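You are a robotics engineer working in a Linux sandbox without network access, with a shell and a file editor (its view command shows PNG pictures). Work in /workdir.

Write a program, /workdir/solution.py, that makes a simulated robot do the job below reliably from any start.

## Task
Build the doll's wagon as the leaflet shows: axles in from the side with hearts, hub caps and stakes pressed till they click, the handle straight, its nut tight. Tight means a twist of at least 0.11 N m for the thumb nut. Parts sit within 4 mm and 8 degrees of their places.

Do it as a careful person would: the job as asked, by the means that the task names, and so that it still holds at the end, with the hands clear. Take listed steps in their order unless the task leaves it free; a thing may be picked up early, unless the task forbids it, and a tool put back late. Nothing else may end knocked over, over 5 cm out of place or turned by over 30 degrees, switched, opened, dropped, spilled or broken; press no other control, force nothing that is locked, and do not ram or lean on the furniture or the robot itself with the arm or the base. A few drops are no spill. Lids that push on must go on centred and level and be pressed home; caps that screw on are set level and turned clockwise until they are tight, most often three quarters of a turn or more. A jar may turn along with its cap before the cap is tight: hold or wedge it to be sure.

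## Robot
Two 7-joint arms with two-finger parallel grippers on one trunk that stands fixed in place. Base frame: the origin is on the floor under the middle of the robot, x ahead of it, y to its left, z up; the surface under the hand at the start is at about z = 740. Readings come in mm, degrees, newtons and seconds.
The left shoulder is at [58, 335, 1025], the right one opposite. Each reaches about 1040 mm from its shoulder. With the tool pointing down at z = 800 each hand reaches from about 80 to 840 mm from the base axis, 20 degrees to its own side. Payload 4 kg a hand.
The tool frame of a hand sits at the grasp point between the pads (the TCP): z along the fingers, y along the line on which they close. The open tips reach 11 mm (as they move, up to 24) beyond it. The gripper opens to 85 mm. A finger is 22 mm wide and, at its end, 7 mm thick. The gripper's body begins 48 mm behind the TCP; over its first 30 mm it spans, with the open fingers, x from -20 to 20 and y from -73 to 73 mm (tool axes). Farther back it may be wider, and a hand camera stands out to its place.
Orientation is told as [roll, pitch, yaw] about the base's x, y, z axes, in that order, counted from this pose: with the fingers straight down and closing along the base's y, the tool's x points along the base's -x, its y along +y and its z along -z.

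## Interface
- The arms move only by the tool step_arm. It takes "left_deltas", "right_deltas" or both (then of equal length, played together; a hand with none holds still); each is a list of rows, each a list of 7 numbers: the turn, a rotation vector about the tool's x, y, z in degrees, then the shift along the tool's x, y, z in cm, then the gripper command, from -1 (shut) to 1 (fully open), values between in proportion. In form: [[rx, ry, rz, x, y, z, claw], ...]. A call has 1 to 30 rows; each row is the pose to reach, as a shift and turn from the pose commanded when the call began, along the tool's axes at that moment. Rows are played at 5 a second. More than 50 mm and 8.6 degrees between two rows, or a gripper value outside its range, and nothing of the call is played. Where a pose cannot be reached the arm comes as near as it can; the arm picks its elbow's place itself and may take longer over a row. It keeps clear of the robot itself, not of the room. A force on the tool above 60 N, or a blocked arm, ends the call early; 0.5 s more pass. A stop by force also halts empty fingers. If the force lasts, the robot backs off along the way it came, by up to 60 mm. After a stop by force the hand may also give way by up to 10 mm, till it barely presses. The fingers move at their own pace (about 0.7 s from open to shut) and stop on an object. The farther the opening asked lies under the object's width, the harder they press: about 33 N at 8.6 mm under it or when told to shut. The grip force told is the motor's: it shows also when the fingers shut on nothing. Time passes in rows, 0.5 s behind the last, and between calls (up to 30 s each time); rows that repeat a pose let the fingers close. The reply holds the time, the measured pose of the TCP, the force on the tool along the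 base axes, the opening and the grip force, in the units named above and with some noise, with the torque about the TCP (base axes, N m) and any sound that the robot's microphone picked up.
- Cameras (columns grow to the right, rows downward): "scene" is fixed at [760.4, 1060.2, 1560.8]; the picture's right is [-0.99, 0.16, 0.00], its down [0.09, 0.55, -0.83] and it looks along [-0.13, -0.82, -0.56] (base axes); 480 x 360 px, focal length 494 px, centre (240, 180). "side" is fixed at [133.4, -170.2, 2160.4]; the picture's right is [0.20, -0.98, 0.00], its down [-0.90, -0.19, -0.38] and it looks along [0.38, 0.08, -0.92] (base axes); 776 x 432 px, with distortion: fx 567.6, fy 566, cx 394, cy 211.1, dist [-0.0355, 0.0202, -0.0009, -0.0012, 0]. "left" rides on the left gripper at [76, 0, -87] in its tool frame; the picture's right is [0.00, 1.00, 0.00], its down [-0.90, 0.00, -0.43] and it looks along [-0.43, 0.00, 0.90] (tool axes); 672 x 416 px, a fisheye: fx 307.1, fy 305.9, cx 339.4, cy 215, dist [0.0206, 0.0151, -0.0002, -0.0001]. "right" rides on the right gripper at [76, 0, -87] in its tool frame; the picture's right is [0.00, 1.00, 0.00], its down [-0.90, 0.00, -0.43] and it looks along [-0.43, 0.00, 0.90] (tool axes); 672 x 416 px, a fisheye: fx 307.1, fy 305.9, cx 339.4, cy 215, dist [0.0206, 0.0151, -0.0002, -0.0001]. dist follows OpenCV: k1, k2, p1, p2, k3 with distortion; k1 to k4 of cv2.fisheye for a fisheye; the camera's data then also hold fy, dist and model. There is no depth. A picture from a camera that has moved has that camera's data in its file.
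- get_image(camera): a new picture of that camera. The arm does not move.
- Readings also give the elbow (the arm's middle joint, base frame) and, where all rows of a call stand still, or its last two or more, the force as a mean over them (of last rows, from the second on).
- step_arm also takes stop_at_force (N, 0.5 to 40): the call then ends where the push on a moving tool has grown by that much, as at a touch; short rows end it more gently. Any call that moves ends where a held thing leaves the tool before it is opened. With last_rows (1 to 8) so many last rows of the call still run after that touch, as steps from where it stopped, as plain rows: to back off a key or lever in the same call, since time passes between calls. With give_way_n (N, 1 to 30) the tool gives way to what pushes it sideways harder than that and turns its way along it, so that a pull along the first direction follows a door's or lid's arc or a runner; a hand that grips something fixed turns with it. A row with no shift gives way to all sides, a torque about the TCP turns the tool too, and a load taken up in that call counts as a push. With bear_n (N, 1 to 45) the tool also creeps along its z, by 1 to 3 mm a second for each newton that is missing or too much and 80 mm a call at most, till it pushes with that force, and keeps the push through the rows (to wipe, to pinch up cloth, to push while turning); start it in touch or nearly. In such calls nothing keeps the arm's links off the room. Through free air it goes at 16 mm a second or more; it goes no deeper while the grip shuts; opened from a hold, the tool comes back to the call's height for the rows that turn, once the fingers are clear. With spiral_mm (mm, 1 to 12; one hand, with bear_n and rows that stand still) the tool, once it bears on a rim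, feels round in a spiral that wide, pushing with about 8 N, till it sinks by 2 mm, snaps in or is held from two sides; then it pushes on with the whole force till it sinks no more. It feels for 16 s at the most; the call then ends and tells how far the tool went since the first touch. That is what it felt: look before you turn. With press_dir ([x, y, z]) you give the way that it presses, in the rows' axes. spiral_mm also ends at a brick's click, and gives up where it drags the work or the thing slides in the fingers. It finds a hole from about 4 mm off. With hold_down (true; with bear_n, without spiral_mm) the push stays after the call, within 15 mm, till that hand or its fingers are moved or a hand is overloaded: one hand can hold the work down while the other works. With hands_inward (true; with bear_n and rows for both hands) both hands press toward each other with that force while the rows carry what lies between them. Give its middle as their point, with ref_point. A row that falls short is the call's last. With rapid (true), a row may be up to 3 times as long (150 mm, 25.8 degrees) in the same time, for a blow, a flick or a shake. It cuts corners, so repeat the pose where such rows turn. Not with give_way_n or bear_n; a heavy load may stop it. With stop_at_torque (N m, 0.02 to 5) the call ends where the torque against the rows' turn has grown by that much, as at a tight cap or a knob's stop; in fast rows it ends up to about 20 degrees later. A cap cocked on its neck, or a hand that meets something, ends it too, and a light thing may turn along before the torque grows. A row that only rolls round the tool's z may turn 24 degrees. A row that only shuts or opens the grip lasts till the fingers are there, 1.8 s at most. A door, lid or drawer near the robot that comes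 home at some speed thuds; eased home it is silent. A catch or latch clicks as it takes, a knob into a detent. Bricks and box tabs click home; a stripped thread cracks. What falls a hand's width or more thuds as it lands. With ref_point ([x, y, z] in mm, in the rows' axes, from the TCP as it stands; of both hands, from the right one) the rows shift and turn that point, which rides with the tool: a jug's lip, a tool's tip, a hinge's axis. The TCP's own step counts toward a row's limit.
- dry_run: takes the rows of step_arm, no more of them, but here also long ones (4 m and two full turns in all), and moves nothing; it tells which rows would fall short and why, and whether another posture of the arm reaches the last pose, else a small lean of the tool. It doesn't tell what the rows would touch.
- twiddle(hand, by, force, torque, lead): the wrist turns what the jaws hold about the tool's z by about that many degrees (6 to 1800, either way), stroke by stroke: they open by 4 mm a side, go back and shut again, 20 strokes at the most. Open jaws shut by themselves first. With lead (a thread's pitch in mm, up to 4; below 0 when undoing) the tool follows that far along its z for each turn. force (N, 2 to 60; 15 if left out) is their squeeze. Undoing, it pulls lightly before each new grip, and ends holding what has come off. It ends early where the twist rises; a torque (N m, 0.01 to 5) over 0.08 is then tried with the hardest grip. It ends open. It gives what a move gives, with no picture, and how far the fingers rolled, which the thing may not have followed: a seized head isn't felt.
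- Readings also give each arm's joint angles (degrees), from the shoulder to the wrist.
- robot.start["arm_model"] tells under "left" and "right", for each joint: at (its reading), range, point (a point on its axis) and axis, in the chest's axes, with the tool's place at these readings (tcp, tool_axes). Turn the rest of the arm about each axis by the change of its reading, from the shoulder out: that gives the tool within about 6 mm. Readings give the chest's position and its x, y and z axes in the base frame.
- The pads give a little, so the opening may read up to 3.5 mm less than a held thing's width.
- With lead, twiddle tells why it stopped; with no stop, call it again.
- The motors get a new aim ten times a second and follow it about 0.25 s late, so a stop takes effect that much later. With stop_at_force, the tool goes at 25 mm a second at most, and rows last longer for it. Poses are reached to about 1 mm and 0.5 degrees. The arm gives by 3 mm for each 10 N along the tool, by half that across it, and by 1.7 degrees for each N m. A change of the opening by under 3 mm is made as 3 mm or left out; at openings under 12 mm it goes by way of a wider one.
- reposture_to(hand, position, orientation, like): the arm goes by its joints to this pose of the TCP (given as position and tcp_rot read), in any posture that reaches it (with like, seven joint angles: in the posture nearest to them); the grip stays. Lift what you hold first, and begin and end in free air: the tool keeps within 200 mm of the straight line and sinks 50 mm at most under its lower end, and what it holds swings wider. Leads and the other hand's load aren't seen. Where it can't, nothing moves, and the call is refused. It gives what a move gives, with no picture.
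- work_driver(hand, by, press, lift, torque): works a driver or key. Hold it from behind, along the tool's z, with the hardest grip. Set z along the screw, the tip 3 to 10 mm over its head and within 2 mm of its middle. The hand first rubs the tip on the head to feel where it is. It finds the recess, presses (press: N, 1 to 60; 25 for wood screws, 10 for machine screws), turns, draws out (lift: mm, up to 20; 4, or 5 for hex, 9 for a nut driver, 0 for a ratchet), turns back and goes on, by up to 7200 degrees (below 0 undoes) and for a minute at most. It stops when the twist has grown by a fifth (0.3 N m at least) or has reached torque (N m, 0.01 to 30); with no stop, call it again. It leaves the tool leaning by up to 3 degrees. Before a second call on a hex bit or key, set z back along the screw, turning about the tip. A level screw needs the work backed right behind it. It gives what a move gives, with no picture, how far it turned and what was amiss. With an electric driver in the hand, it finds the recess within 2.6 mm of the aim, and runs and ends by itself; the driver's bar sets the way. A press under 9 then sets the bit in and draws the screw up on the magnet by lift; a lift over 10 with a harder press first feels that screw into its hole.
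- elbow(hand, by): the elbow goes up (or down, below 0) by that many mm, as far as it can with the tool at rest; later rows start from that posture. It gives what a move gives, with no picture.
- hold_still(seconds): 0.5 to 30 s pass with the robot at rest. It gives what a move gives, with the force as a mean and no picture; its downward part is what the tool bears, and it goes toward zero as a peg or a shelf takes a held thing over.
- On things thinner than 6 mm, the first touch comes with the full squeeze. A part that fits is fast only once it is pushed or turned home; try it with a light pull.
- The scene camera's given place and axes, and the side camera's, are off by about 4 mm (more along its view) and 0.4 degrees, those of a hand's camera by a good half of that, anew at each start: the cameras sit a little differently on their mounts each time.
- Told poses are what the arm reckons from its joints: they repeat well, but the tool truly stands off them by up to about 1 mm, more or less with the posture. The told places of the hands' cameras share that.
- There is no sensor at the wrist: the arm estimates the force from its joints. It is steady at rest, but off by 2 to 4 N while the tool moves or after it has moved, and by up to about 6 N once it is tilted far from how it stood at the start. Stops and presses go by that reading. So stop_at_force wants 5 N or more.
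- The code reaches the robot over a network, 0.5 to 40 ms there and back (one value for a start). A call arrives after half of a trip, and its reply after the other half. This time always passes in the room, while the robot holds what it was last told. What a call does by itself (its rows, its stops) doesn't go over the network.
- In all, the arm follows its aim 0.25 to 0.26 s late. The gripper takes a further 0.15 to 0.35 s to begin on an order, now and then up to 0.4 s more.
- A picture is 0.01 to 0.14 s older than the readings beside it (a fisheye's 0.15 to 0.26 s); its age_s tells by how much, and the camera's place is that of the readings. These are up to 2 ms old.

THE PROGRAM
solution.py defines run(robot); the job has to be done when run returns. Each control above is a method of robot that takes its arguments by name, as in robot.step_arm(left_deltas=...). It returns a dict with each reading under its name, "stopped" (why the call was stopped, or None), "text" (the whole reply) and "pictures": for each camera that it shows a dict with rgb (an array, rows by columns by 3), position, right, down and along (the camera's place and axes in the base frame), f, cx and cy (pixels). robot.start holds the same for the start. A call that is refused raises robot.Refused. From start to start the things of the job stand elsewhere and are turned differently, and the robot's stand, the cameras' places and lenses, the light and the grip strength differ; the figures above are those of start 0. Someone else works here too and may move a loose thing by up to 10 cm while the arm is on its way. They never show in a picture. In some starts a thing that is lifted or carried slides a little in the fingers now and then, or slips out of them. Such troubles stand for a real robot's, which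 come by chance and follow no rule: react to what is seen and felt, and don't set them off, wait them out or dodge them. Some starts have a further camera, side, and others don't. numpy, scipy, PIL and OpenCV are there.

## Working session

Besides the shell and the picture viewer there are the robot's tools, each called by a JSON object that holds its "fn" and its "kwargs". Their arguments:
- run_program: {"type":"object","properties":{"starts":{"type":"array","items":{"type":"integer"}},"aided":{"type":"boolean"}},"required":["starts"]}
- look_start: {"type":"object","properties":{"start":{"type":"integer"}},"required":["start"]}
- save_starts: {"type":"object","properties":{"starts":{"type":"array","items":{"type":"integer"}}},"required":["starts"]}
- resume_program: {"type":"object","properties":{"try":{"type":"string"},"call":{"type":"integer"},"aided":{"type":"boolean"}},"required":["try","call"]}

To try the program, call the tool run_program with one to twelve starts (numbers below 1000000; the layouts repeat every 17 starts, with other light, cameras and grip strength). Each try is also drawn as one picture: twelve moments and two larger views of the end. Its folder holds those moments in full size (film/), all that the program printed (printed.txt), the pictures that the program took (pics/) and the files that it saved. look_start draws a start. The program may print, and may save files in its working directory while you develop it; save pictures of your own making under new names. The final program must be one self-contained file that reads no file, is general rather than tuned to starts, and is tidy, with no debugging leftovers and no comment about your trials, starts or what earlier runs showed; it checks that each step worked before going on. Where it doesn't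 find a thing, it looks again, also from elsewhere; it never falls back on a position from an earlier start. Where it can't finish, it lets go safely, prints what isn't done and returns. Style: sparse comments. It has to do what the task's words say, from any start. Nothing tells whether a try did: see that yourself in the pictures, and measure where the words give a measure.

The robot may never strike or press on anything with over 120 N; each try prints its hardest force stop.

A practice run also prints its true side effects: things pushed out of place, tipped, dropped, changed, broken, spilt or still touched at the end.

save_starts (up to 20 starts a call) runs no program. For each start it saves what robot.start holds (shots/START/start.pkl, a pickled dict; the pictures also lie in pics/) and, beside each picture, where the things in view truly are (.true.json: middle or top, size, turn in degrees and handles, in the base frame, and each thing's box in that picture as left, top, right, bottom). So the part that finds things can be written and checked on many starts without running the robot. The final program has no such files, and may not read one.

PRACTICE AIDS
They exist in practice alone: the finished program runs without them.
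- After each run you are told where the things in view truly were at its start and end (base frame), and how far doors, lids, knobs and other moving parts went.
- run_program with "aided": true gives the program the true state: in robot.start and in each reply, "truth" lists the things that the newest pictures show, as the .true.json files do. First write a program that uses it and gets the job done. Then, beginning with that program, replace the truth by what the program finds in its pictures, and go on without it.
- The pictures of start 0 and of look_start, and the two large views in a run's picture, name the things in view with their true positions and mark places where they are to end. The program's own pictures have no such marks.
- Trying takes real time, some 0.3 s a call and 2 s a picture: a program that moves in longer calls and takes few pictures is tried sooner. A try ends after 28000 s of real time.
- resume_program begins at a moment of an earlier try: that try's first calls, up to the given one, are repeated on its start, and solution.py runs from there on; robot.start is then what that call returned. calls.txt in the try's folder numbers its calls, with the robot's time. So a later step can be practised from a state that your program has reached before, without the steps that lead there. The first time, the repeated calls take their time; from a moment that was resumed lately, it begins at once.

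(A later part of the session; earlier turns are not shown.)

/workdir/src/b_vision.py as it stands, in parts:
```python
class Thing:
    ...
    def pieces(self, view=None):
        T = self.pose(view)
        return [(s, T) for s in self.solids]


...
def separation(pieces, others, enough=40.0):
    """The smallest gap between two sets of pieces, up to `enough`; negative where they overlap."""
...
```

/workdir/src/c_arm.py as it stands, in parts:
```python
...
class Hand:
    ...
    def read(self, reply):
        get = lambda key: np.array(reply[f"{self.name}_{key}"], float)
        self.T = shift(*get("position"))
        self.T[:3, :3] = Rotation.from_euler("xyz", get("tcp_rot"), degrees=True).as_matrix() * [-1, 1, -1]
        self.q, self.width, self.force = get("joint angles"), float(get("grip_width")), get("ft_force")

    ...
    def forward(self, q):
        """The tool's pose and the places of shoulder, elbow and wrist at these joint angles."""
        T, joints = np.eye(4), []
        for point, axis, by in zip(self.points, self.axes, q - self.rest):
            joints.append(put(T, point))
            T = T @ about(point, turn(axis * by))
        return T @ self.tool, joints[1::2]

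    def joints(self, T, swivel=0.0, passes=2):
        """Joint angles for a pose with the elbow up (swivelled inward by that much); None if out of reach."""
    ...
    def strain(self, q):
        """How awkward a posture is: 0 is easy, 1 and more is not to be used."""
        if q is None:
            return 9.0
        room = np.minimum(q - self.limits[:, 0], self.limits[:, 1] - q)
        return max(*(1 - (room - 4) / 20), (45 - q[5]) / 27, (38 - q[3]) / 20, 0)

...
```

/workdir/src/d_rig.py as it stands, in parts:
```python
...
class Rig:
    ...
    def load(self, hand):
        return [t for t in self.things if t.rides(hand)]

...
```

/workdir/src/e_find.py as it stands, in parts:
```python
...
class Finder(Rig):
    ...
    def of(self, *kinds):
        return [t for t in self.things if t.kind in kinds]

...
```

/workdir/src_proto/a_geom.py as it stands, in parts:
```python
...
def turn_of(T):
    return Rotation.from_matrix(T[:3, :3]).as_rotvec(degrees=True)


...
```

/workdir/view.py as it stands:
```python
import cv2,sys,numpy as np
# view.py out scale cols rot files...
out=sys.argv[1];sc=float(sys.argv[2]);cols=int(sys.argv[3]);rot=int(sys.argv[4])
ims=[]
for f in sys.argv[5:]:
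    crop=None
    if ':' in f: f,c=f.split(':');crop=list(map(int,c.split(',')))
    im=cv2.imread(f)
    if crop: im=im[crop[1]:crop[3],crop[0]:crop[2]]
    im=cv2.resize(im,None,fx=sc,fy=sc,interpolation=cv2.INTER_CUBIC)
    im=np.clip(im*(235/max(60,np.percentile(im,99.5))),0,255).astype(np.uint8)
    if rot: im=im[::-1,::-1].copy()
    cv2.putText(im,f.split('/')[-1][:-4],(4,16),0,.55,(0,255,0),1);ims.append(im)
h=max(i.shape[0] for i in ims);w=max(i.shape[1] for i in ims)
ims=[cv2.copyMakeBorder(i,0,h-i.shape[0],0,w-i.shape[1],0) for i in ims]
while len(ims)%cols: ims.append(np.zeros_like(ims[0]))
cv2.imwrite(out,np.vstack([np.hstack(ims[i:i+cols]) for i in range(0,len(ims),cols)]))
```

```bash
cd /workdir; cat dev/wrap.py dev/y1.py dev/y2.py dev/off.py; cat build.sh lg mk; ls runs | tail -30
```

```text
# ================= development wrapper
import sys, pickle, time, traceback, os, glob
np.set_printoptions(precision=1, suppress=True, linewidth=200)
_log = open('log.txt', 'w', buffering=1)
_N = [0, 0.0, 0]
def log(*a): print(f'[{_N[0]} {_N[1]:.0f}s]', *a, file=_log)
def _show(T): return f'{T[:3,3]} z{(T[:3,2]*57.3)} x{(T[:3,0]*57.3)}'
_call = Rig.call
def _logged(self, control, **k):
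    _N[0] += 1
    try: r = _call(self, control, **k)
    except Exception as e:
        log('   REFUSED', control, e); raise
    if control != 'get_image':
        _N[1] = r['time']
        n = k.get('hand') or ('left' if 'left_deltas' in k else 'right' if 'right_deltas' in k else None)
        if n:
            h = self.left if n == 'left' else self.right
            extra = {a: np.round(b, 2).tolist() if not isinstance(b, str) else b for a, b in k.items() if a not in ('hand', 'position', 'orientation', 'like') and 'deltas' not in a}
            known = set(self.__dict__.setdefault('_keys', list(r)))
            more = {a: b for a, b in r.items() if a not in known and 'joints allow' not in a and 'mean force' not in a}
            log('   ', control[:5], n[0], len(k.get(n + '_deltas', ())), h.T[:3, 3], 'w', round(h.width, 1), 'F', h.force, 'q', h.q.round().astype(int), extra or '', more or '', r['stopped'] or '')
    elif 'truth' in r: _truth[:] = r['truth']['things'] if isinstance(r['truth'], dict) else r['truth']
    self.reply = r
    return r
Rig.call = _logged
def _draw(v, things, others):
    U = []
    for t in things:
        P, out, tg, found, idx = v.edges(t, [p for o in others if o is not t for p in o.pieces(v)], 2)
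        uv = v.project(put(t.pose(v), P)); U.append(np.c_[uv, found & (abs(tg - (uv * out).sum(1)) < 1.3)])
    U = np.vstack(U); im = cv2.resize(np.clip(v.rgb[..., ::-1] * 190, 0, 255).astype(np.uint8), None, fx=2, fy=2, interpolation=cv2.INTER_CUBIC)
    for x, y, ok in U: cv2.circle(im, (int((x + .5) * 32 - 8), int((y + .5) * 32 - 8)), 14, (0, 255, 0) if ok else (255, 0, 255), -1, cv2.LINE_AA, 4)
    return im[::-1, ::-1]
def _on(t): return getattr(t.on, 'name', getattr(t.on, 'kind', '-'))
_match, _check, _recognise = Finder.match, Finder.check, Finder.recognise
_last = [0, None]
def _m(self, thing, views, *a, **k):
    r = _match(self, thing, views, *a, **k); _last[:] = r[0], thing.T
    if r[0] > .6 and sys._getframe(1).f_code.co_name in ('check', 'in_hand'):
        for v in views:
            P, out, tg, found, w = v.edges(thing, [p for o in self.scene() if o is not thing for p in o.pieces(v)], 3)
            W = put(thing.pose(v), P); pickle.dump((thing.kind, _on(thing), a[:1], P[found], (tg - (v.project(W) * out).sum(1))[found], norm(W - v.pose()[:3, 3], axis=1)[found]), _rf); _rf.flush()
    return r
_rf = open('resid.pkl', 'wb')
_in_hand = Builder.in_hand
def _ih(self, thing, views, target):
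    B, C, e = thing.T, target.middle(), _err(self, thing)
    try: _in_hand(self, thing, views, target)
    finally:
        _shot(self, thing, views, _last[1])
        log(f'fit#{_N[2]} in_hand', thing.kind, len(views), f'q={_last[0]:.2f} origin', (thing.T - B)[:3, 3], turn_of(thing.T @ inv(B)), 'target', target.middle() - C, 'was', e.split(' tilt')[0], 'now', _err(self, thing))
Builder.in_hand = _ih
def _shot(self, thing, views, T):
    _N[2] += 1; os.makedirs('fits', exist_ok=True); keep, thing.T = thing.T, T
    for i, v in enumerate(views[:2]): cv2.imwrite(f'fits/{_N[2]:03d}_{i}.jpg', _draw(v, [thing], self.scene()))
    thing.T = keep
def _c(self, thing, views, *a, **k):
    B = thing.T; r = _check(self, thing, views, *a, **k); T = _last[1]; _shot(self, thing, views, T)
    log(f'fit#{_N[2]}', sys._getframe(1).f_code.co_name, thing.kind, 'on', _on(thing), f'q={_last[0]:.2f}', 'ok' if r else 'FAIL', 'moved', put(T, thing.centre) - put(B, thing.centre), turn_of(T @ inv(B)), _err(self, thing))
    return r
def _r(self, thing, views, *a, **k):
    B = thing.middle(); r = _recognise(self, thing, views, *a, **k)
    if views: _shot(self, thing, views, thing.T)
    log(f'fit#{_N[2]}', 'recognise', thing.kind, 'ok' if r else 'FAIL', 'propped' * bool(thing.propped), 'moved', thing.middle() - B, 'at', thing.middle(), _err(self, thing))
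    return r
Finder.match, Finder.check, Finder.recognise = _m, _c, _r
_NAMES = {'stake': 'corner stake', 'body': 'doll wagon body', 'cap': 'hub cap', 'long rail': 'long side rail', 'short rail': 'short end rail', 'axle': 'wagon axle', 'handle': 'wagon handle', 'wheel': 'wagon wheel', 'nut': 'thumb nut'}
_truth = []
def _err(job, thing):
    c = [t for t in _truth if t['name'] == _NAMES.get(thing.kind)]
    if not c: return ''
    t = min(c, key=lambda t: norm(t['centre'] - thing.middle()))
    return f"true-{(t['centre'] - thing.middle()).round().astype(int)}" + (f" yaw{wrap(t['yaw'] - heading(thing.pose()[:3, 0])):.1f}" if thing.kind in ('body', *FLATS) else '') + f" tilt{t['tilt']}"
def mark(job, name):
    d = {k: v for k, v in job.__dict__.items() if k not in ('robot', 'reply')}; d['overview'] = None
    log('MARK', name, 'real', round(time.time() - _t0), 'cpu', round(time.process_time()))
    class P(pickle.Pickler):
        def persistent_id(s, o):
            if isinstance(o, Solid):
                for k, v in SHAPES.items():
                    if o in v: return ('s', k, v.index(o))
                return None
            if isinstance(o, type) and o in (Thing, Hand, Solid): return ('c', o.__name__)
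            if isinstance(o, list):
                for k, v in SHAPES.items():
                    if o is v: return ('l', k)
        def reducer_override(s, o):
            if type(o) in (Thing, Hand, Solid): return object.__new__, (type(o),), o.__dict__
            return NotImplemented
    with open(f'mark_{name}.pkl', 'wb') as f: P(f).dump((d, _N))
def restore(job, robot, path):
    class U(pickle.Unpickler):
        def persistent_load(s, p): return globals()[p[1]] if p[0] == 'c' else SHAPES[p[1]] if p[0] == 'l' else SHAPES[p[1]][p[2]]
    d, n = U(open(path, 'rb')).load(); job.__dict__.update(d); job.robot = robot; _N[:] = n
    for h in job.hands: h.aim = getattr(h, 'aim', h.T)
    return job
_t0 = time.time()
def guarded(f):
    def run(robot):
        try: f(robot)
        except Exception: print(traceback.format_exc()[-500:]);log(traceback.format_exc())
    return run
def resume(robot,run,name,cls=None):
    cls=cls or Builder
    return restore(cls.__new__(cls),robot,glob.glob(f'/workdir/runs/{run}*/mark_{name}.pkl')[0])
import hashlib
_vf=open('views.pkl','wb');_vinit=View.__init__
def _vlogged(self,hand,picture,hands):
    _vinit(self,hand,picture,hands)
    pickle.dump(dict(n=_N[0],hand=hand.name,pic={k:v for k,v in picture.items() if k!='rgb'},md5=hashlib.md5(np.ascontiguousarray(picture['rgb']).tobytes()).hexdigest(),hands={h.name:(h.T,h.q,h.width,h.mount,h.tint) for h in hands}),_vf);_vf.flush()
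View.__init__=_vlogged
_tinit = Trouble.__init__
def _tlogged(self, *a):
    _tinit(self, *a); log('TROUBLE', *a, [f'{f.name}:{f.lineno}' for f in traceback.extract_stack()[-6:-1]])
Trouble.__init__ = _tlogged
def _traced(cls, name):
    f = getattr(cls, name)
    def g(self, *a, **k):
        log('>', name, *[getattr(x, 'name', getattr(x, 'kind', '')) for x in a], *[x.middle() for x in a if isinstance(x, Thing)],
            *[f'slant {angle(x.T[:3,2],Z):.0f} at {x.T[:3,3]} open {x.opening:.0f} pen {x.penalty:.1f}' for x in a if isinstance(x, Grip)])
        return f(self, *a, **k)
    setattr(cls, name, g)
for _n in ('take', 'set_down', 'locate', 'tidy_up', 'insert', 'push_home', 'press', 'screw', 'present'): _traced(Builder, _n)
_steps, _count, LIMIT = Builder.steps, [0], [99, None]
class Halt(Exception): pass
def _marked(self):
    for x in _steps(self):
        if sys._getframe(1).f_code.co_name == '<lambda>':
            _count[0] += 1; mark(self, f'{_N[0]}'); log('STEP', x[0])
            if x[0] == LIMIT[1] or self.__dict__.get('troubles', 0) > LIMIT[0]: raise Halt(x[0])
        yield x
Builder.steps = _marked
_tidy = Builder.tidy_up
def _tidied(self):
    self.troubles = self.__dict__.get('troubles', 0) + 1
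    if self.troubles > LIMIT[0]: raise Halt('troubles')
    _tidy(self)
Builder.tidy_up = _tidied
def verdict(job):
    seen = {}
    for h in job.hands:
        try: job.attempt(job.see_body, h)
        except Exception: continue
        for t in _truth: seen[t['name'], tuple(t['centre'])] = t
    body = next((t for t in seen.values() if 'body' in t['name']), None)
    if body:
        B = inv(level(*body['centre'][:2], body['yaw'], body['centre'][2]) @ shift(-36, 0, 28))
        for t in sorted(seen.values(), key=lambda t: t['name']): log('END', t['name'], put(B, t['centre']), round(wrap(t['yaw'] - body['yaw'])), t['tilt'])
def full(robot, job=None):
    try:
        if job is None:
            job = Builder(robot); job.survey(); mark(job, 'survey')
            for h in job.hands: D = inv(MOUNT) @ h.mount; log('mount', h.name, D[:3, 3], turn_of(D))
            job.choose_places(); log({k: (P[:2, 3], round(heading(P[:3, 0]))) for k, P in job.places.items()})
        job.build(); print('left:', [x[0] for x in _steps(job)][:2], round(_N[1])); verdict(job)
    except Halt as e: print('halt', e, round(_N[1]))
LIMIT[:] = 3, None
run = guarded(full)
def tr(job,h,*names):
    job.look(h);return [t for t in _truth if any(n in t['name'] for n in names)]
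class Done(Exception): pass
def ins(self,hand,thing,goal,way,start,slack,spread=2):
    wheel=min(self.loose('wheel'),key=lambda w:norm(w.middle()-goal[:3,3]));x0=goal[:3,0]
    for p,dz in ((8,.7),(8,2),(8,-.7),(0,1.2),(12,1)):
        n=unit(wheel.pose()[:3,2]*[1,1,0]);n=n*np.sign(n@way);face=wheel.middle()-7*n+dz*Z
        d=lambda a:unit(n-Z*np.tan(np.radians(a)))
        at=lambda s:frame(face+d(p*.62)*s,d(p),x0)@inv(thing.T)
        self.settle(hand,at(-8));w0=min(tr(self,hand,'wheel'),key=lambda t:norm(t['centre']-face))
        r=self.line(hand,at(25),2.5,stop_at_force=5);T=tr(self,hand,'wheel','axle');w=min((t for t in T if 'wheel' in t['name']),key=lambda t:norm(t['centre']-face))
        print(p,dz,'moved',round(np.subtract(w['centre'],w0['centre'])@n),'tilt',w0['tilt'],w['tilt'],'axle',[t['tilt'] for t in T if 'axle' in t['name']][:1],bool(r))
        self.line(hand,at(-14),2.5);v=self.look(hand);self.check(wheel,[v],(8,8,.3,8,8,8),25);self.check(wheel,[v],(3,3,.3,3,3,3))
    raise Done
Builder.insert=ins
@guarded
def run(robot):
    job=Builder(robot);job.survey();job.choose_places()
    try: job.wheel_on_axle()
    except Done: pass
import sys,pickle,json,glob,time,os,warnings
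src=''.join(open(f).read() for f in sorted(glob.glob('/workdir/src/[a-y]_*.py')))
exec(compile(src,'lib','exec'))
np.set_printoptions(precision=2,suppress=True,linewidth=170)
class Rob: pass
def hands_of(start):
    r=Rob();r.start=pickle.load(open(f'/workdir/shots/{start}/start.pkl','rb'));return {n:Hand(r.start,n) for n in('left','right')},r
def old_views(run,start):
    H,r=hands_of(start);V=[]
    for n in H: V.append(View(H[n],r.start['pictures'][n],H.values()));V[-1].tag='start'
    for l in pickle.load(open(f'/workdir/runs/{run}/log.pkl','rb')):
        for h in H.values():
            if h.name+'_position' in l['o']: h.read(l['o'])
        v=View(H[l['hand']],l['pic'],H.values());v.tag=l['tag'];V.append(v)
    return H,V
def truth(start):
    T={}
    for f in glob.glob(f'/workdir/shots/{start}/pics/*.true.json'):
        for t in json.load(open(f))['things']: T[t['name'],tuple(t['centre'])]=t
    return list(T.values())
def draw(v,things,others,scale=3,crop=True,reach=2,pad=25):
    im=cv2.resize(np.clip(v.rgb[...,::-1]*190,0,255).astype(np.uint8),None,fx=scale,fy=scale,interpolation=cv2.INTER_CUBIC);U=[]
    for t in things:
        P,out,tg,found,idx=v.edges(t,[p for o in others if o is not t for p in o.pieces(v)],reach)
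        uv=v.project(put(t.pose(v),P));U.append(uv)
        for u,n,g,f in zip(uv,out,tg,found):
            e=g-u@n;c=(0,255,0) if f and abs(e)<1.3 else (255,0,255)
            cv2.circle(im,tuple(((u+.5)*scale*16-8).astype(int)),16,c,-1,cv2.LINE_AA,4)
    U=np.vstack(U)
    if crop and len(U):
        a=np.maximum(U.min(0)-pad,0).astype(int)*scale;b=(U.max(0)+pad).astype(int)*scale;im=im[a[1]:b[1],a[0]:b[0]]
    return im[::-1,::-1].copy()
def sheet(ims,f='/workdir/v/a.png',W=1800):
    rows=[[]]
    for i in ims:
        if sum(k.shape[1]+4 for k in rows[-1])+i.shape[1]>W and rows[-1]: rows.append([])
        rows[-1].append(i)
    rows=[np.hstack([cv2.copyMakeBorder(i,0,max(k.shape[0] for k in r)+4-i.shape[0],0,4,0) for i in r]) for r in rows]
    w=max(r.shape[1] for r in rows);cv2.imwrite(f,np.vstack([cv2.copyMakeBorder(r,0,0,0,w-r.shape[1],0) for r in rows]))
def pic_views(run,start):
    H,r=hands_of(start);V=[]
    for f in sorted(glob.glob(f'/workdir/runs/{run}/pics/*_left.json')+glob.glob(f'/workdir/runs/{run}/pics/*_right.json')):
        p=json.load(open(f));p['rgb']=cv2.imread(f[:-4]+'png')[...,::-1];h=H[f[:-5].split('_')[-1]]
        h.T=frame(p['position'],p['along'],p['right'])@inv(MOUNT);h.q=None;V.append(View(h,p,[h]))
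    return H,V
def load(path,cls=None):
    class U(pickle.Unpickler):
        def persistent_load(s,p): return globals()[p[1]] if p[0]=='c' else SHAPES[p[1]] if p[0]=='l' else SHAPES[p[1]][p[2]]
    d,n=U(open(path,'rb')).load();cls=cls or Handler;job=cls.__new__(cls);job.__dict__.update(d);return job
def why(job,h,t,G,poses):
  for g in G:
    for P in poses:
      for T in (P@g.T,P@g.T@HOVER):
        q,s=h.posture(T);pc=h.pieces(T,g.opening,q)
        gaps={o.kind+str(i):round(separation(pc,o.pieces(),12),1) for i,o in enumerate(job.things+job.fixed+[TOP])}
        print(T[:3,3],None if q is None else q.round(),round(s,2),{k:float(v) for k,v in gaps.items() if v<12})
#!/bin/bash
cd /workdir
if [ -n "$1" ]; then cat src/[a-y]_*.py dev/wrap.py "$@" > solution.py; else cat src/[a-z]_*.py > solution.py; fi
python3 -m py_compile solution.py && wc -l solution.py
#!/bin/bash
# lg run [pattern]: compact log
f=$(ls -d /workdir/runs/$1* | head -1)/log.txt
sed -e 's/ q \[[^]]*\]//' -e 's/  */ /g' -e "s/{'stopped in row[^}]*}//" -e 's/the force on the tool changed by as much as was asked.*/FORCE/' $f | grep -E "${2:-.}" | cut -c1-${3:-170}
#!/bin/bash
cd /workdir; rm -f /tmp/mk_*.txt
echo "$@" | tr ' ' '\n' | OMP_NUM_THREADS=1 xargs -P2 -I{} sh -c 'timeout 270 python3 -u dev/mock.py {} > /tmp/mk_{}.txt 2>&1'
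for a in "$@"; do grep -v '^=====' /tmp/mk_$a.txt | cut -c1-${W:-260} | uniq -c | sed 's/^ *1 //' | head -${H:-9}; done
036_start8
036_start9
037_start0
037_start10
037_start11
037_start12
037_start13
037_start14
037_start15
037_start16
037_start7
038_start0
038_start13
038_start3
038_start8
039_start13
040_start10
040_start13
040_start3
041_start0
041_start11
041_start13
041_start3
041_start5
041_start8
042_start0
042_start13
042_start3
042_start5
042_start8
```

```bash
cd /workdir; cat dev/mock.py; ./lg 042_start8 'STEP|TROUBLE|^> |axle|wheel' 170 | tail -70
```

```text
exec(open('/workdir/dev/maps.py').read().split("if __name__")[0])
import traceback
class Mock(Builder):
    def __init__(s,path,seed=0):
        j=load(path);s.__dict__.update(j.__dict__)
        s.clicks=0;s.zones={};s.daring=0.;s.dice=np.random.default_rng(1);s.places={};s.fast=set();s.overview=None;s.inspected=False
        s.middle=s.of('block')[0].T[1,3];s.t=0;s.expect={};s.notes=[];s.stroke=0;s.step='';s.relays=0;s.target=None;s.ims=[]
        for t in s.things: t.lost=t.propped=False
        for h in s.hands:
            h.free=h.aim;h.opening=85.;n=Hand(pickle.load(open('/workdir/shots/%s/start.pkl'%path.split('start')[1].split('/')[0],'rb')),h.name);h.berth,h.parked=n.berth,n.parked
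        flats=[p for t in s.of(*FLATS) for p in t.pieces()]
        rng=np.random.default_rng(seed)
        if seed:
            for t in s.of(*FLATS,'cap','nut','stake'):
                for _ in range(50):
                    T=t.T;t.T=shift(*rng.normal(0,35,2),0)@about(t.middle(),turn(Z*rng.uniform(0,360)))@T
                    p=t.middle()
                    if 340<p[0]<890 and norm(p[:2]-[58,0])<940 and separation(t.pieces(),[p for o in s.scene() if o is not t for p in o.pieces()],8)>=8: break
                    t.T=T
            flats=[p for t in s.of(*FLATS) for p in t.pieces()]
        for t in s.of('stake'):
            p=t.middle();T=level(p[0],p[1],heading(t.T[:3,2]))@LIES['stake'][0][0]
            if separation([(x,T) for x in t.solids],flats,0)<-2: t.propped=True
            else: t.T=T
    def note(s,*a):
        m=s.step+': '+' '.join(map(str,a))
        if m not in s.notes: s.notes.append(m)
    def call(s,control,**k):
        r={'stopped':None,'text':''};s.t+=.55
        if control=='twiddle':
            s.stroke+=1;s.t+=4
            if s.stroke>5: r['stopped']='torque asked for';s.t+=27*6
        if control=='reposture_to':
            h=getattr(s,k['hand']);h.q=np.array(k['like']);0
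        if control=='step_arm':
            for h in s.hands:
                rows=k.get(h.name+'_deltas')
                if not rows: continue
                s.t+=.2*len(rows)
                w=(rows[0][6]+1)*42.5
                if w>0: s.expect[h]=0 if h.claw>-1 and h.width<w-1 and s.target is None else s.expect.get(h,0)
                h.width=w if w>0 else s.expect.get(h,0)
                prev=np.eye(4)
                for i,row in enumerate(rows):
                    D=shift(*np.array(row[3:6])*10)@turn(row[:3]);T=h.aim@D;E=inv(prev)@D;prev=D
                    if norm(E[:3,3])>50 or norm(turn_of(E))>8.6 and not (norm(turn_of(E)[:2])<.1 and norm(turn_of(E))<24): s.note('ROW TOO LONG',round(norm(E[:3,3])),round(norm(turn_of(E)),1))
                    if i==len(rows)-1 or i%4==3 and not s.travelling:
                        q,st=h.posture(T)
                        if q is None or st>1.15: s.note('STRAIN',h.name,round(st,1),T[:3,3].round(-1),None if q is None else q.round(-1))
                        if q is not None:
                            if abs(q[6]-h.q[6])>250 and not s.travelling: s.note('WRAP',h.name)
                            h.q=q
                        if not s.travelling:
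                            P=h.pieces(T,h.width,h.q)
                            for o in s.scene()+[TOP]:
                                if not o.rides(h) and o is not s.target:
                                    g=separation(P,o.pieces(),0)
                                    if g<-1.5 and not(s.step.startswith(('press','handle')) and o.kind in('stake','body')) and not(o.kind in('cap','axle') and h.width==0) and not (o.kind=='wheel' and s.step.endswith('axle') and 'let_go' in str(s.where())): s.note('HIT',h.name,o.kind,round(g),s.where())
                            g=separation(P,s.other(h).pieces(),8)
                            if g<4: s.note('HANDS',round(g),s.where())
                h.T=T
        return r
    travelling=False
    def where(s): return [f.name+str(f.lineno) for f in traceback.extract_stack() if f.filename=='lib' and f.name not in('play','lines','line','settle','build')][-2:]
    def travel(s,*a,**k):
        was,s.travelling=s.travelling,True
        try: super().travel(*a,**k)
        except Trouble as e:
            h,T=a[:2];q=h.posture(T)[0];st=[f.name+str(f.lineno) for f in traceback.extract_stack()[-5:-1]]
            if q is not None:
                ld=[(x,T@inv(h.T)@P) for t in s.load(h) for x,P in t.pieces()];w=max(h.width,42.5*(h.claw+1))
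                G=lambda P:{o.kind:round(g) for o in s.scene()+[TOP,TRUNK] if not o.rides(h) and (g:=separation(P,o.pieces(),20))<20}|{'other':round(separation(P,s.other(h).pieces(),99))}
                s.note(e,h.name,st,'from',h.T[:3,3].round(),h.q.round(),G(h.pieces()),'to',T[:3,3].round(),q.round(),G(h.pieces(T,w,q)),'load',G(ld),s.other(h).busy)
                if os.environ.get('WAY') and not s.ims[9:]:
                    s.ims+=[s.ims[0]]*9;leg=s.leg(h,h.T,h.q,T,q,k.get('steady',False));print('DIRECT',leg is not None)
                    for P,qq in (list(zip(*leg))[::3] if leg else []):
                        print(P[:3,3].round(),G(h.pieces(P,w,qq)+[(x,P@inv(h.T)@Q) for t in s.load(h) for x,Q in t.pieces()]))
            raise
        finally: s.travelling=was
    def reach(s,h,t,g,*a):
        s.expect[h]=g.width;s.target=t;super().reach(h,t,g,*a)
    def let_go(s,h,*a):
        super().let_go(h,*a);s.expect[h]=0
    def look(s,h): s.t+=.6;return 'view'
    def match(s,t,v,give=None,*a):
        return 1.,100-(abs(t.T[2,3]+69) if t.kind=='wheel' and t.on and t.on is not s.body else 0)
    def recognise(s,*a): return True
    def press(s,ways,most): s.clicks+=1;s.t+=6;return True
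    def move_aside(s,t):
        if s.relays>16: raise SystemError('relays '+s.step+t.kind)
        s.relays+=1;super().move_aside(t)
    def tidy_up(s):
        s.fails=getattr(s,'fails',0)+1
        if s.fails>2: raise SystemError('fails')
        super().tidy_up()
    def steps(s):
        for x in super().steps():
            if s.step!=x[0] and x[0] in('second front wheel','rear left stake','last check'): s.ims.append(topmap(s.things+s.fixed[1:],s.name+' '+x[0]))
            s.step=x[0];yield x
if __name__=='__main__':
    ims=[]
    for a in sys.argv[1:]:
        n,_,seed=a.partition('.')
        job=Mock(glob.glob(f'/workdir/runs/03[67]_start{n}/mark_survey.pkl')[0],int(seed or 0));t0=time.time();job.name=a
        print('=====',a)
        try:
            job.choose_places();print({k:(*map(int,P[:2,3].round()),round(heading(P[:3,0]))) for k,P in job.places.items()})
            job.build()
        except Exception: print(traceback.format_exc()[-(1 if 'SystemError' in traceback.format_exc() else 8)*50:]);job.ims=[topmap(job.things+job.fixed[1:],a,1,job.left.pieces()+job.right.pieces())];pickle.dump([(t.kind,t.pose(),t.propped) for t in job.things],open('/tmp/last.pkl','wb'))
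        print('\n'.join(job.notes[:14]));print(a,'left',len(list(job.steps())),'relays',job.relays,'sim',round(job.t),'cpu',round(time.time()-t0));ims+=job.ims[:2];sys.stdout.flush()
    if ims: sheet(ims,f'/workdir/v/m{a}.png',W=1900)
[58 117s] {'axles': (array([ 490., -150.]), 0), 'wheels': (array([ 490., -130.]), 180), 'upright': (array([ 480., -160.]), 70)}
[58 117s] STEP front axle
[102 213s] > take left axle [672.6 246.5 761. ] slant 65 at [ 16.8 0. -91.6] open 20 pen 0.1
[108 226s] fit#15 reach axle on - q=0.99 ok moved [1.2 0.4 0. ] [ 0. -0. -0.] true-[0 1 0] tilt90
[121 254s] fit#16 <genexpr> wheel on - q=0.95 ok moved [-0.1 1.6 -0. ] [ 0.1 -0.3 1.1] true-[1 0 0] tilt90
[121 254s] fit#17 in_hand axle 1 q=0.72 origin [ 0.2 0.5 -0.1] [-0.1 0.1 0.2] target [-0.1 0.1 -0. ] was true-[1 1 1] now true-[0 1 1] tilt98
[138 290s] fit#19 in_hand axle 2 q=0.74 origin [-6.2 -0.3 10.3] [ 0.1 -6.7 -0.1] target [-0.3 -0.2 0. ] was true-[ 0 2 -2] now true-[0 1 1] tilt96
[147 306s] > insert left axle [551.9 37.1 811.4]
[175 368s] fit#22 sits axle on body q=0.93 ok moved [ 0. -0.4 0.4] [ 1. -0. 0.1] true-[ 0 0 -1] tilt90
[175 368s] fit#23 sits wheel on body q=0.80 ok moved [0.5 0.5 1.5] [0.1 0.2 0.7] true-[0 0 1] tilt90
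[175 368s] STEP rear axle
[178 371s] > take left axle [716.5 246.8 761. ] slant 75 at [ 16.5 0. -90.1] open 20 pen 0.2
[183 381s] fit#25 reach axle on - q=0.91 ok moved [ 0.3 -0.7 -0. ] [-0. 0. -0.3] true-[1 2 0] tilt90
[196 407s] fit#26 <genexpr> wheel on - q=0.94 ok moved [ 1.5 0.6 -0. ] [-0.1 -0. 0.7] true-[0 0 0] tilt90
[196 407s] fit#27 in_hand axle 1 q=0.63 origin [ 0.1 0.4 -0.1] [-0.1 0.1 0.2] target [-0. 0. -0.] was true-[0 0 0] now true-[0 1 0] tilt94
[211 439s] TROUBLE the wheel is not on the axle ['<module>:74', 'run:2010', 'full:2065', 'build:1889', 'fit_axle:1594']
[214 458s] > locate wheel [426.6 26.6 813.9]
[221 471s] fit#29 recognise wheel FAIL moved [0. 0. 0.] at [426.6 26.6 813.9] true-[ 125 -115 -32] tilt90
[251 519s] fit#30 recognise wheel FAIL moved [0. 0. 0.] at [426.6 26.6 813.9] true-[ 125 -115 -32] tilt90
[251 519s] fit#30 recognise wheel FAIL moved [0. 0. 0.] at [426.6 26.6 813.9] true-[ 125 -115 -32] tilt90
[282 568s] fit#32 recognise wheel ok moved [ 8.2 -6.9 0. ] at [522.7 240.3 774. ] true-[0 2 0] tilt90
[282 568s] fit#33 recognise wheel ok moved [ 5. 0.8 -0. ] at [571.6 268.3 774. ] true-[0 2 0] tilt90
[282 568s] fit#35 recognise wheel FAIL moved [0. 0. 0.] at [426.6 26.6 813.9] true-[ 125 -115 -32] tilt90
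[291 588s] fit#36 recognise wheel FAIL moved [0. 0. 0.] at [426.6 26.6 813.9] true-[ 125 -115 -32] tilt90
[291 588s] TROUBLE the wheel is nowhere to be seen ['_tidied:2047', 'g:2031', 'tidy_up:1332', 'g:2031', 'locate:983']
[291 588s] > locate wheel [426.6 26.6 813.9]
[298 601s] fit#38 recognise wheel FAIL moved [0. 0. 0.] at [426.6 26.6 813.9] true-[ 125 -115 -32] tilt90
[330 657s] fit#39 recognise wheel FAIL moved [0. 0. 0.] at [426.6 26.6 813.9] true-[ 125 -115 -32] tilt90
[330 657s] fit#39 recognise wheel FAIL moved [0. 0. 0.] at [426.6 26.6 813.9] true-[ 125 -115 -32] tilt90
[361 707s] fit#41 recognise wheel ok moved [0.4 0.3 0. ] at [523.1 240.7 774. ] true-[0 1 0] tilt90
[361 707s] fit#42 recognise wheel ok moved [ 0.1 0.3 -0. ] at [571.7 268.7 774. ] true-[0 1 0] tilt90
[361 707s] fit#44 recognise wheel FAIL moved [0. 0. 0.] at [426.6 26.6 813.9] true-[ 125 -115 -32] tilt90
[370 726s] fit#45 recognise wheel FAIL moved [0. 0. 0.] at [426.6 26.6 813.9] true-[ 125 -115 -32] tilt90
[370 726s] TROUBLE the wheel is nowhere to be seen ['_tidied:2047', 'g:2031', 'tidy_up:1332', 'g:2031', 'locate:983']
[370 726s] > locate wheel [426.6 26.6 813.9]
[377 739s] fit#47 recognise wheel ok propped moved [183.9 174.2 -39.6] at [610.5 200.8 774.3] true-[9 2 1] tilt110
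[384 751s] fit#48 recognise wheel ok propped moved [ 7.5 2. -2.9] at [617.9 202.8 771.4] true-[1 0 4] tilt110
[384 751s] > locate axle [427.6 35.1 750.2]
[391 764s] fit#50 recognise axle ok moved [-0.1 -0.4 -4.2] at [427.5 34.6 745.9] true-[2 1 0] tilt92
[391 764s] STEP rear axle
[398 783s] > take left axle [427.5 34.6 745.9] slant 73 at [ 20.7 -0. -113.5] open 20 pen 0.3
[403 794s] fit#52 reach axle on - q=0.95 ok moved [ 0.8 2.3 -0. ] [ 0. 0. -0.1] true-[ 1 -1 0] tilt92
[413 814s] fit#53 <genexpr> wheel on - q=0.92 ok moved [-0.3 0.2 -0. ] [ 0.1 -0. 0.3] true-[0 1 0] tilt90
[413 814s] fit#54 in_hand axle 1 q=0.83 origin [ 0.1 0.4 -0. ] [-0.1 0. 0.2] target [-0. 0. -0.] was true-[2 1 0] now true-[2 2 0] tilt98
[430 851s] fit#56 in_hand axle 2 q=0.90 origin [-1.1 -0.2 7.6] [ 0.1 -2.7 -0.1] target [-0.9 -0.1 0. ] was true-[ 0 0 -2] now true-[0 1 2] tilt94
[438 865s] > insert left axle [427.8 35.1 810.2]
[466 926s] fit#59 sits axle on body q=0.47 ok moved [ 0.1 -0. 0.1] [ 0.3 -0. -0.5] true-[ 0 2 -1] tilt90
[466 926s] fit#60 sits wheel on body q=0.75 ok moved [0.1 0.6 1. ] [-1.3 -0. -0.2] true-[0 1 0] tilt90
[466 926s] STEP second front wheel
[493 983s] > take left wheel [571.7 268.7 774. ] slant 90 at [-10.9 0. -6. ] open 78 pen 0.0
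[498 992s] fit#64 reach wheel on - q=0.95 ok moved [ 7.5 2.1 -0. ] [-0. 0. -2.4] true-[0 1 0] tilt90
[498 992s] TROUBLE the wheel is not where it was ['slip_on:1643', 'fetch:1300', 'g:2031', 'take:1189', 'reach:1172']
```

```bash
cd /workdir; ./lg 042_start8 '^\[(19[6-9]|20[0-9]|21[0-4]) ' 170; ./lg 042_start13 '^\[(65[6-9]|66[0-6]) ' 250; grep -E '^\[(65[6-9]|66[0-6]) ' runs/042_start13/log.txt | sed -e 's/  */ /g' | cut -c1-220 | head -20
```

```text
[196 407s] fit#26 <genexpr> wheel on - q=0.94 ok moved [ 1.5 0.6 -0. ] [-0.1 -0. 0.7] true-[0 0 0] tilt90
[196 407s] fit#27 in_hand axle 1 q=0.63 origin [ 0.1 0.4 -0.1] [-0.1 0.1 0.2] target [-0. 0. -0.] was true-[0 0 0] now true-[0 1 0] tilt94
[197 409s] step_ l 6 [502.5 152.4 803.2] w 5.8 F [ 0.4 -1.2 1.2] 
[198 413s] step_ l 17 [533.4 164.1 800.6] w 5.8 F [-0.8 1.4 0.6] {'stop_at_force': 5} 
[199 415s] step_ l 9 [532.7 164. 807.9] w 5.8 F [ 1.3 -0.3 1.2] 
[200 417s] step_ l 8 [532.3 163.4 877.7] w 5.8 F [0.3 0.6 0.3] 
[201 420s] step_ l 12 [531. 107.5 874.1] w 5.8 F [-0.2 -0.3 -0.1] 
[202 423s] step_ l 12 [529. 50.6 870.8] w 5.8 F [ 1.1 -0.3 0.2] 
[203 427s] repos l 0 [529.2 50.8 870.1] w 5.8 F [-0.6 -0.4 -0.1] 
[204 429s] step_ l 8 [529.4 51.5 870.5] w 5.8 F [-1. 1.5 -1.2] 
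[205 431s] step_ l 9 [529. 51. 870.3] w 5.8 F [ 0.1 -1.2 -2.2] 
[206 433s] step_ l 7 [426.5 44.9 830.6] w 5.8 F [ 0.8 -2.3 0.5] 
[207 437s] step_ r 18 [491.5 -81.8 907.6] w 50.4 F [-0.8 2.6 -0.2] 
[211 439s] TROUBLE the wheel is not on the axle ['<module>:74', 'run:2010', 'full:2065', 'build:1889', 'fit_axle:1594']
[211 439s] > tidy_up
[212 455s] step_ l 12 [427.5 44.3 766.7] w 5.8 F [-0.7 -0.3 4. ] {'stop_at_force': 8} 
[213 457s] step_ l 3 [428.9 45.4 766.4] w 20.2 F [ 1.8 -2. 4.5] 
[214 458s] step_ l 6 [426.7 62. 828. ] w 20.2 F [ 0.4 -1. 0.6] 
[214 458s] > locate wheel [426.6 26.6 813.9]
[656 1334s] step_ r 6 [ 649.8 -208.9 828.9] w 62.4 F [ 0.4 0.4 -1.4] 
[657 1335s] step_ r 3 [ 649.8 -208.8 828.3] w 62.4 F [ 0.2 0.4 -1.5] 
[659 1336s] fit#84 set_down stake on - q=0.96 ok moved [0.6 0.4 0. ] [-0. -0. 0.] true-[-1 -1 1] tilt98
[659 1336s] > take right stake [ 650.6 -208.4 747.5] slant 45 at [ 20.5 0. -44.2] open 24 pen 0.0
[660 1337s] step_ r 3 [ 649.8 -208.7 828.4] w 55.2 F [ 0.2 0.5 -1.4] 
[661 1339s] step_ r 5 [ 649.9 -208.6 888.3] w 55.2 F [ 0.4 0.4 -0.7] 
[662 1344s] step_ r 20 [ 647.6 -260. 814.1] w 55.2 F [ 0.6 1.6 -2.3] {'the right upper arm leant on something, up to 64 N': '', 'hardest press of base, trunk or arm so far': '63 N', 'stops so far': 1, 'stopped in row 20 (right hand)': 'the arm was bl
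[662 1344s] TROUBLE stopped on the way: stopped in row 20 (right hand): the arm was blocked (upper arm on something outside); the commanded pose is now the measured one ['fetch:1300', 'g:2031', 'take:1189', 'reach:1168', 'travel:814']
[662 1344s] > tidy_up
[663 1349s] step_ r 20 [ 649.5 -208.3 888. ] w 55.2 F [ 0.9 0.2 -0.9] {'hardest press of base, trunk or arm so far': '63 N', 'stops so far': 1} 
[663 1349s] MARK 663 real 901 cpu 73
[663 1349s] STEP front right stake
[664 1353s] step_ r 17 [ 505.5 -104.7 946.4] w 55.2 F [ 2.1 -0.5 -0.9] {'hardest press of base, trunk or arm so far': '63 N', 'stops so far': 1} 
[666 1354s] fit#85 see_body body on - q=0.98 ok moved [0.4 0.2 0. ] [-0. -0. 0.1] true-[-1 0 0] yaw-0.5 tilt0
[666 1354s] > take right stake [ 650.6 -208.4 747.5] slant 45 at [ 20.5 -0. -44.2] open 24 pen 0.0
[656 1334s] step_ r 6 [ 649.8 -208.9 828.9] w 62.4 F [ 0.4 0.4 -1.4] q [ 12 51 0 68 0 61 -11] 
[657 1335s] step_ r 3 [ 649.8 -208.8 828.3] w 62.4 F [ 0.2 0.4 -1.5] q [ 12 51 0 68 0 61 -11] 
[659 1336s] fit#84 set_down stake on - q=0.96 ok moved [0.6 0.4 0. ] [-0. -0. 0.] true-[-1 -1 1] tilt98
[659 1336s] > take right stake [ 650.6 -208.4 747.5] slant 45 at [ 20.5 0. -44.2] open 24 pen 0.0
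[660 1337s] step_ r 3 [ 649.8 -208.7 828.4] w 55.2 F [ 0.2 0.5 -1.4] q [ 12 51 0 68 0 61 -11] 
[661 1339s] step_ r 5 [ 649.9 -208.6 888.3] w 55.2 F [ 0.4 0.4 -0.7] q [ 12 47 0 64 0 69 -11] 
[662 1344s] step_ r 20 [ 647.6 -260. 814.1] w 55.2 F [ 0.6 1.6 -2.3] q [-32 70 -40 64 -11 67 106] {'the right upper arm leant on something, up to 64 N': '', 'hardest press of base, trunk or arm so far': '63 N', 'stops so
[662 1344s] TROUBLE stopped on the way: stopped in row 20 (right hand): the arm was blocked (upper arm on something outside); the commanded pose is now the measured one ['fetch:1300', 'g:2031', 'take:1189', 'reach:1168',
[662 1344s] > tidy_up
[663 1349s] step_ r 20 [ 649.5 -208.3 888. ] w 55.2 F [ 0.9 0.2 -0.9] q [16 47 9 64 -7 69 -7] {'hardest press of base, trunk or arm so far': '63 N', 'stops so far': 1} 
[663 1349s] MARK 663 real 901 cpu 73
[663 1349s] STEP front right stake
[664 1353s] step_ r 17 [ 505.5 -104.7 946.4] w 55.2 F [ 2.1 -0.5 -0.9] q [ 18 32 -15 84 8 66 56] {'hardest press of base, trunk or arm so far': '63 N', 'stops so far': 1} 
[666 1354s] fit#85 see_body body on - q=0.98 ok moved [0.4 0.2 0. ] [-0. -0. 0.1] true-[-1 0 0] yaw-0.5 tilt0
[666 1354s] > take right stake [ 650.6 -208.4 747.5] slant 45 at [ 20.5 -0. -44.2] open 24 pen 0.0
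```

```bash
cd /workdir; ls runs/042_start8 | grep -v mark; ls runs/042_start8/pics | head -5; ls runs/042_start8/pics | wc -l; head -3 runs/042_start8/calls.txt; python3 - <<'E'
import pickle
f=open('/workdir/runs/042_start8/views.pkl','rb');i=0
while True:
    try: d=pickle.load(f)
    except EOFError: break
    if 190<d['n']<215: print(i,d['n'],d['hand'])
    i+=1
E
```

```text
calls.txt
film
film.png
fits
log.txt
pics
printed.txt
resid.pkl
solution.py
views.pkl
000_left.json
000_left.png
000_right.json
000_right.png
000_scene.json
198
1 2.7 s step_arm
2 3.7 s hold_still
3 3.7 s get_image
31 196 left
32 209 right
33 211 left
```

```bash
cd /workdir; cat > /tmp/a.py <<'E'
exec(open('/workdir/dev/off.py').read())
job=load('/workdir/runs/042_start13/mark_663.pkl',Builder)
r=job.right
q=np.array([-32,70,-40,64,-11,67,106.])
T,j=r.forward(q);print(T[:3,3],j, 'block',job.of('block')[0].T[:3,3]); print(turn_of(T))
for sw in (0,-20,15): 
    qq=r.joints(T,sw);print(sw,qq,r.strain(qq),r.forward(qq)[1][1])
print(r.limits)
print(separation(r.pieces(T,55,q),job.fixed[1].pieces(),200))
E
python3 /tmp/a.py; ls runs/042_start8/pics | grep -E '^(19[0-9]|2[01][0-9])' ; ls runs/042_start8/pics | sed -n 60,80p
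```

```text
[ 644.97 -258.68  818.89] [array([  57.31, -334.54, 1024.8 ]), array([ 390.71, -544.43, 1172.6 ]), array([ 660.98, -493.15, 1020.28])] block [745.26 -87.09 740.  ]
[-97.29 -96.61 -41.25]
0 [-15.31  63.18  -0.    65.   -47.09  78.11 126.37] 0 [ 420.93 -434.14 1214.68]
-20 [-25.07  65.56 -22.06  64.39 -28.48  70.62 116.43] 0 [ 403.81 -497.   1201.09]
15 [ -7.64  63.7   16.78  65.47 -59.73  85.53 131.89] 0 [ 434.06 -385.65 1209.63]
[[-175.  175.]
 [-126.  126.]
 [-175.  175.]
 [   2.  145.]
 [-175.  175.]
 [-117.  117.]
 [-175.  175.]]
15.905043342717363
207_right.json
207_right.png
211_right.json
211_right.png
216_left.json
216_left.png
172_right.png
207_right.json
207_right.png
211_right.json
211_right.png
216_left.json
216_left.png
230_left.json
230_left.png
245_right.json
245_right.png
247_left.json
247_left.png
255_left.json
255_left.png
258_left.json
258_left.png
261_left.json
261_left.png
264_left.json
264_left.png
```

```bash
cd /workdir; ls runs/042_start8/fits | sed -n 20,40p | tr '\n' ' '; ls runs/042_start8/film; python3 view.py v/a.png 0.7 2 0 runs/042_start8/fits/026_0.jpg runs/042_start8/fits/027_0.jpg runs/042_start8/fits/047_0.jpg runs/042_start8/fits/048_0.jpg; ./lg 042_start8 '^\[(12[0-9]|13[0-8]|18[3-9]|19[0-5]) ' 170
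```

```text
011_0.jpg 012_0.jpg 013_0.jpg 014_0.jpg 015_0.jpg 016_0.jpg 017_0.jpg 018_0.jpg 018_1.jpg 019_0.jpg 019_1.jpg 020_0.jpg 021_0.jpg 022_0.jpg 023_0.jpg 024_0.jpg 025_0.jpg 026_0.jpg 027_0.jpg 028_0.jpg 028_1.jpg 00_0s.png
01_41s.png
02_86s.png
03_139s.png
04_175s.png
05_251s.png
06_313s.png
07_437s.png
08_546s.png
09_756s.png
10_887s.png
11_992s.png
[121 254s] fit#16 <genexpr> wheel on - q=0.95 ok moved [-0.1 1.6 -0. ] [ 0.1 -0.3 1.1] true-[1 0 0] tilt90
[121 254s] fit#17 in_hand axle 1 q=0.72 origin [ 0.2 0.5 -0.1] [-0.1 0.1 0.2] target [-0.1 0.1 -0. ] was true-[1 1 1] now true-[0 1 1] tilt98
[122 256s] step_ l 6 [447.9 133.1 803. ] w 5.8 F [1.5 0.2 0.6] 
[123 260s] step_ l 17 [479. 144.8 801. ] w 5.8 F [ 0.5 -0.4 0.6] {'stop_at_force': 5} 
[124 263s] step_ l 9 [478.8 144.7 808. ] w 5.8 F [2.2 1.7 1.8] 
[125 265s] step_ l 8 [478.8 144.6 877.9] w 5.8 F [0.6 0.2 0.5] 
[126 267s] step_ l 8 [ 478.4 144.9 1008.2] w 5.8 F [ 1.2 -0.2 0.4] 
[127 270s] step_ l 12 [ 504.2 97.5 1003.7] w 5.8 F [0.4 1.1 0.1] 
[128 273s] step_ l 12 [ 530.3 51.4 1000.4] w 6.1 F [ 0.8 -0.5 0.3] 
[129 276s] repos l 0 [529.8 51.8 999.9] w 6.1 F [ 0.1 -1.1 -1.4] 
[130 278s] step_ l 8 [530.5 51.3 869.5] w 6.1 F [-0.2 -1. 0.8] 
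[131 280s] step_ l 8 [530.3 51.5 870.4] w 6.1 F [-1.7 0.6 -1.5] 
[132 282s] step_ l 9 [530.2 51.7 870.9] w 5.8 F [ 0.1 -0.7 -1.4] 
[133 284s] step_ l 5 [552. 45.9 829.7] w 5.8 F [-0.6 -0.9 -1.6] 
[134 288s] step_ r 20 [604.8 -96.1 907. ] w 55.4 F [-0.5 1.2 -0.2] 
[138 290s] fit#18 still_there body on - q=0.83 ok moved [-0.5 -0.5 0. ] [0. 0. 0.] true-[0 0 0] yaw-0.2 tilt180
[138 290s] fit#19 in_hand axle 2 q=0.74 origin [-6.2 -0.3 10.3] [ 0.1 -6.7 -0.1] target [-0.3 -0.2 0. ] was true-[ 0 2 -2] now true-[0 1 1] tilt96
[183 381s] fit#25 reach axle on - q=0.91 ok moved [ 0.3 -0.7 -0. ] [-0. 0. -0.3] true-[1 2 0] tilt90
[184 383s] step_ l 3 [717.1 272.9 840.4] w 20.2 F [ 0.1 -0.3 -0.1] 
[185 385s] step_ l 5 [717.6 264.1 811.1] w 20.2 F [0.9 0.1 1.2] 
[186 387s] step_ l 7 [717. 255.3 777.2] w 20.2 F [ 0.2 -2. -0.2] {'stop_at_force': 12} 
[187 388s] step_ l 3 [717.1 255.3 777.5] w 5.8 F [-0.1 -1.8 0. ] 
[188 390s] step_ l 8 [717.3 255.8 838.1] w 5.8 F [ 0.3 -0.6 -1.2] 
[189 394s] step_ r 12 [ 369.6 -360.2 999.6] w 50.4 F [ 0.4 2. -1.4] 
[190 397s] step_ l 14 [601.5 201.6 869.3] w 5.8 F [1.1 0.2 0. ] 
[191 399s] repos l 0 [601.5 201.4 869.1] w 5.8 F [ 0.6 -0.6 -0.1] 
[192 403s] step_ l 14 [484.6 146.4 900.2] w 5.8 F [-0.1 0.3 0.4] 
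[193 404s] repos l 0 [485. 146.7 899.8] w 5.8 F [0.7 0.9 0.2] 
[194 406s] step_ l 6 [485.1 147.2 839.5] w 5.8 F [0.9 0.2 1.4] 
```

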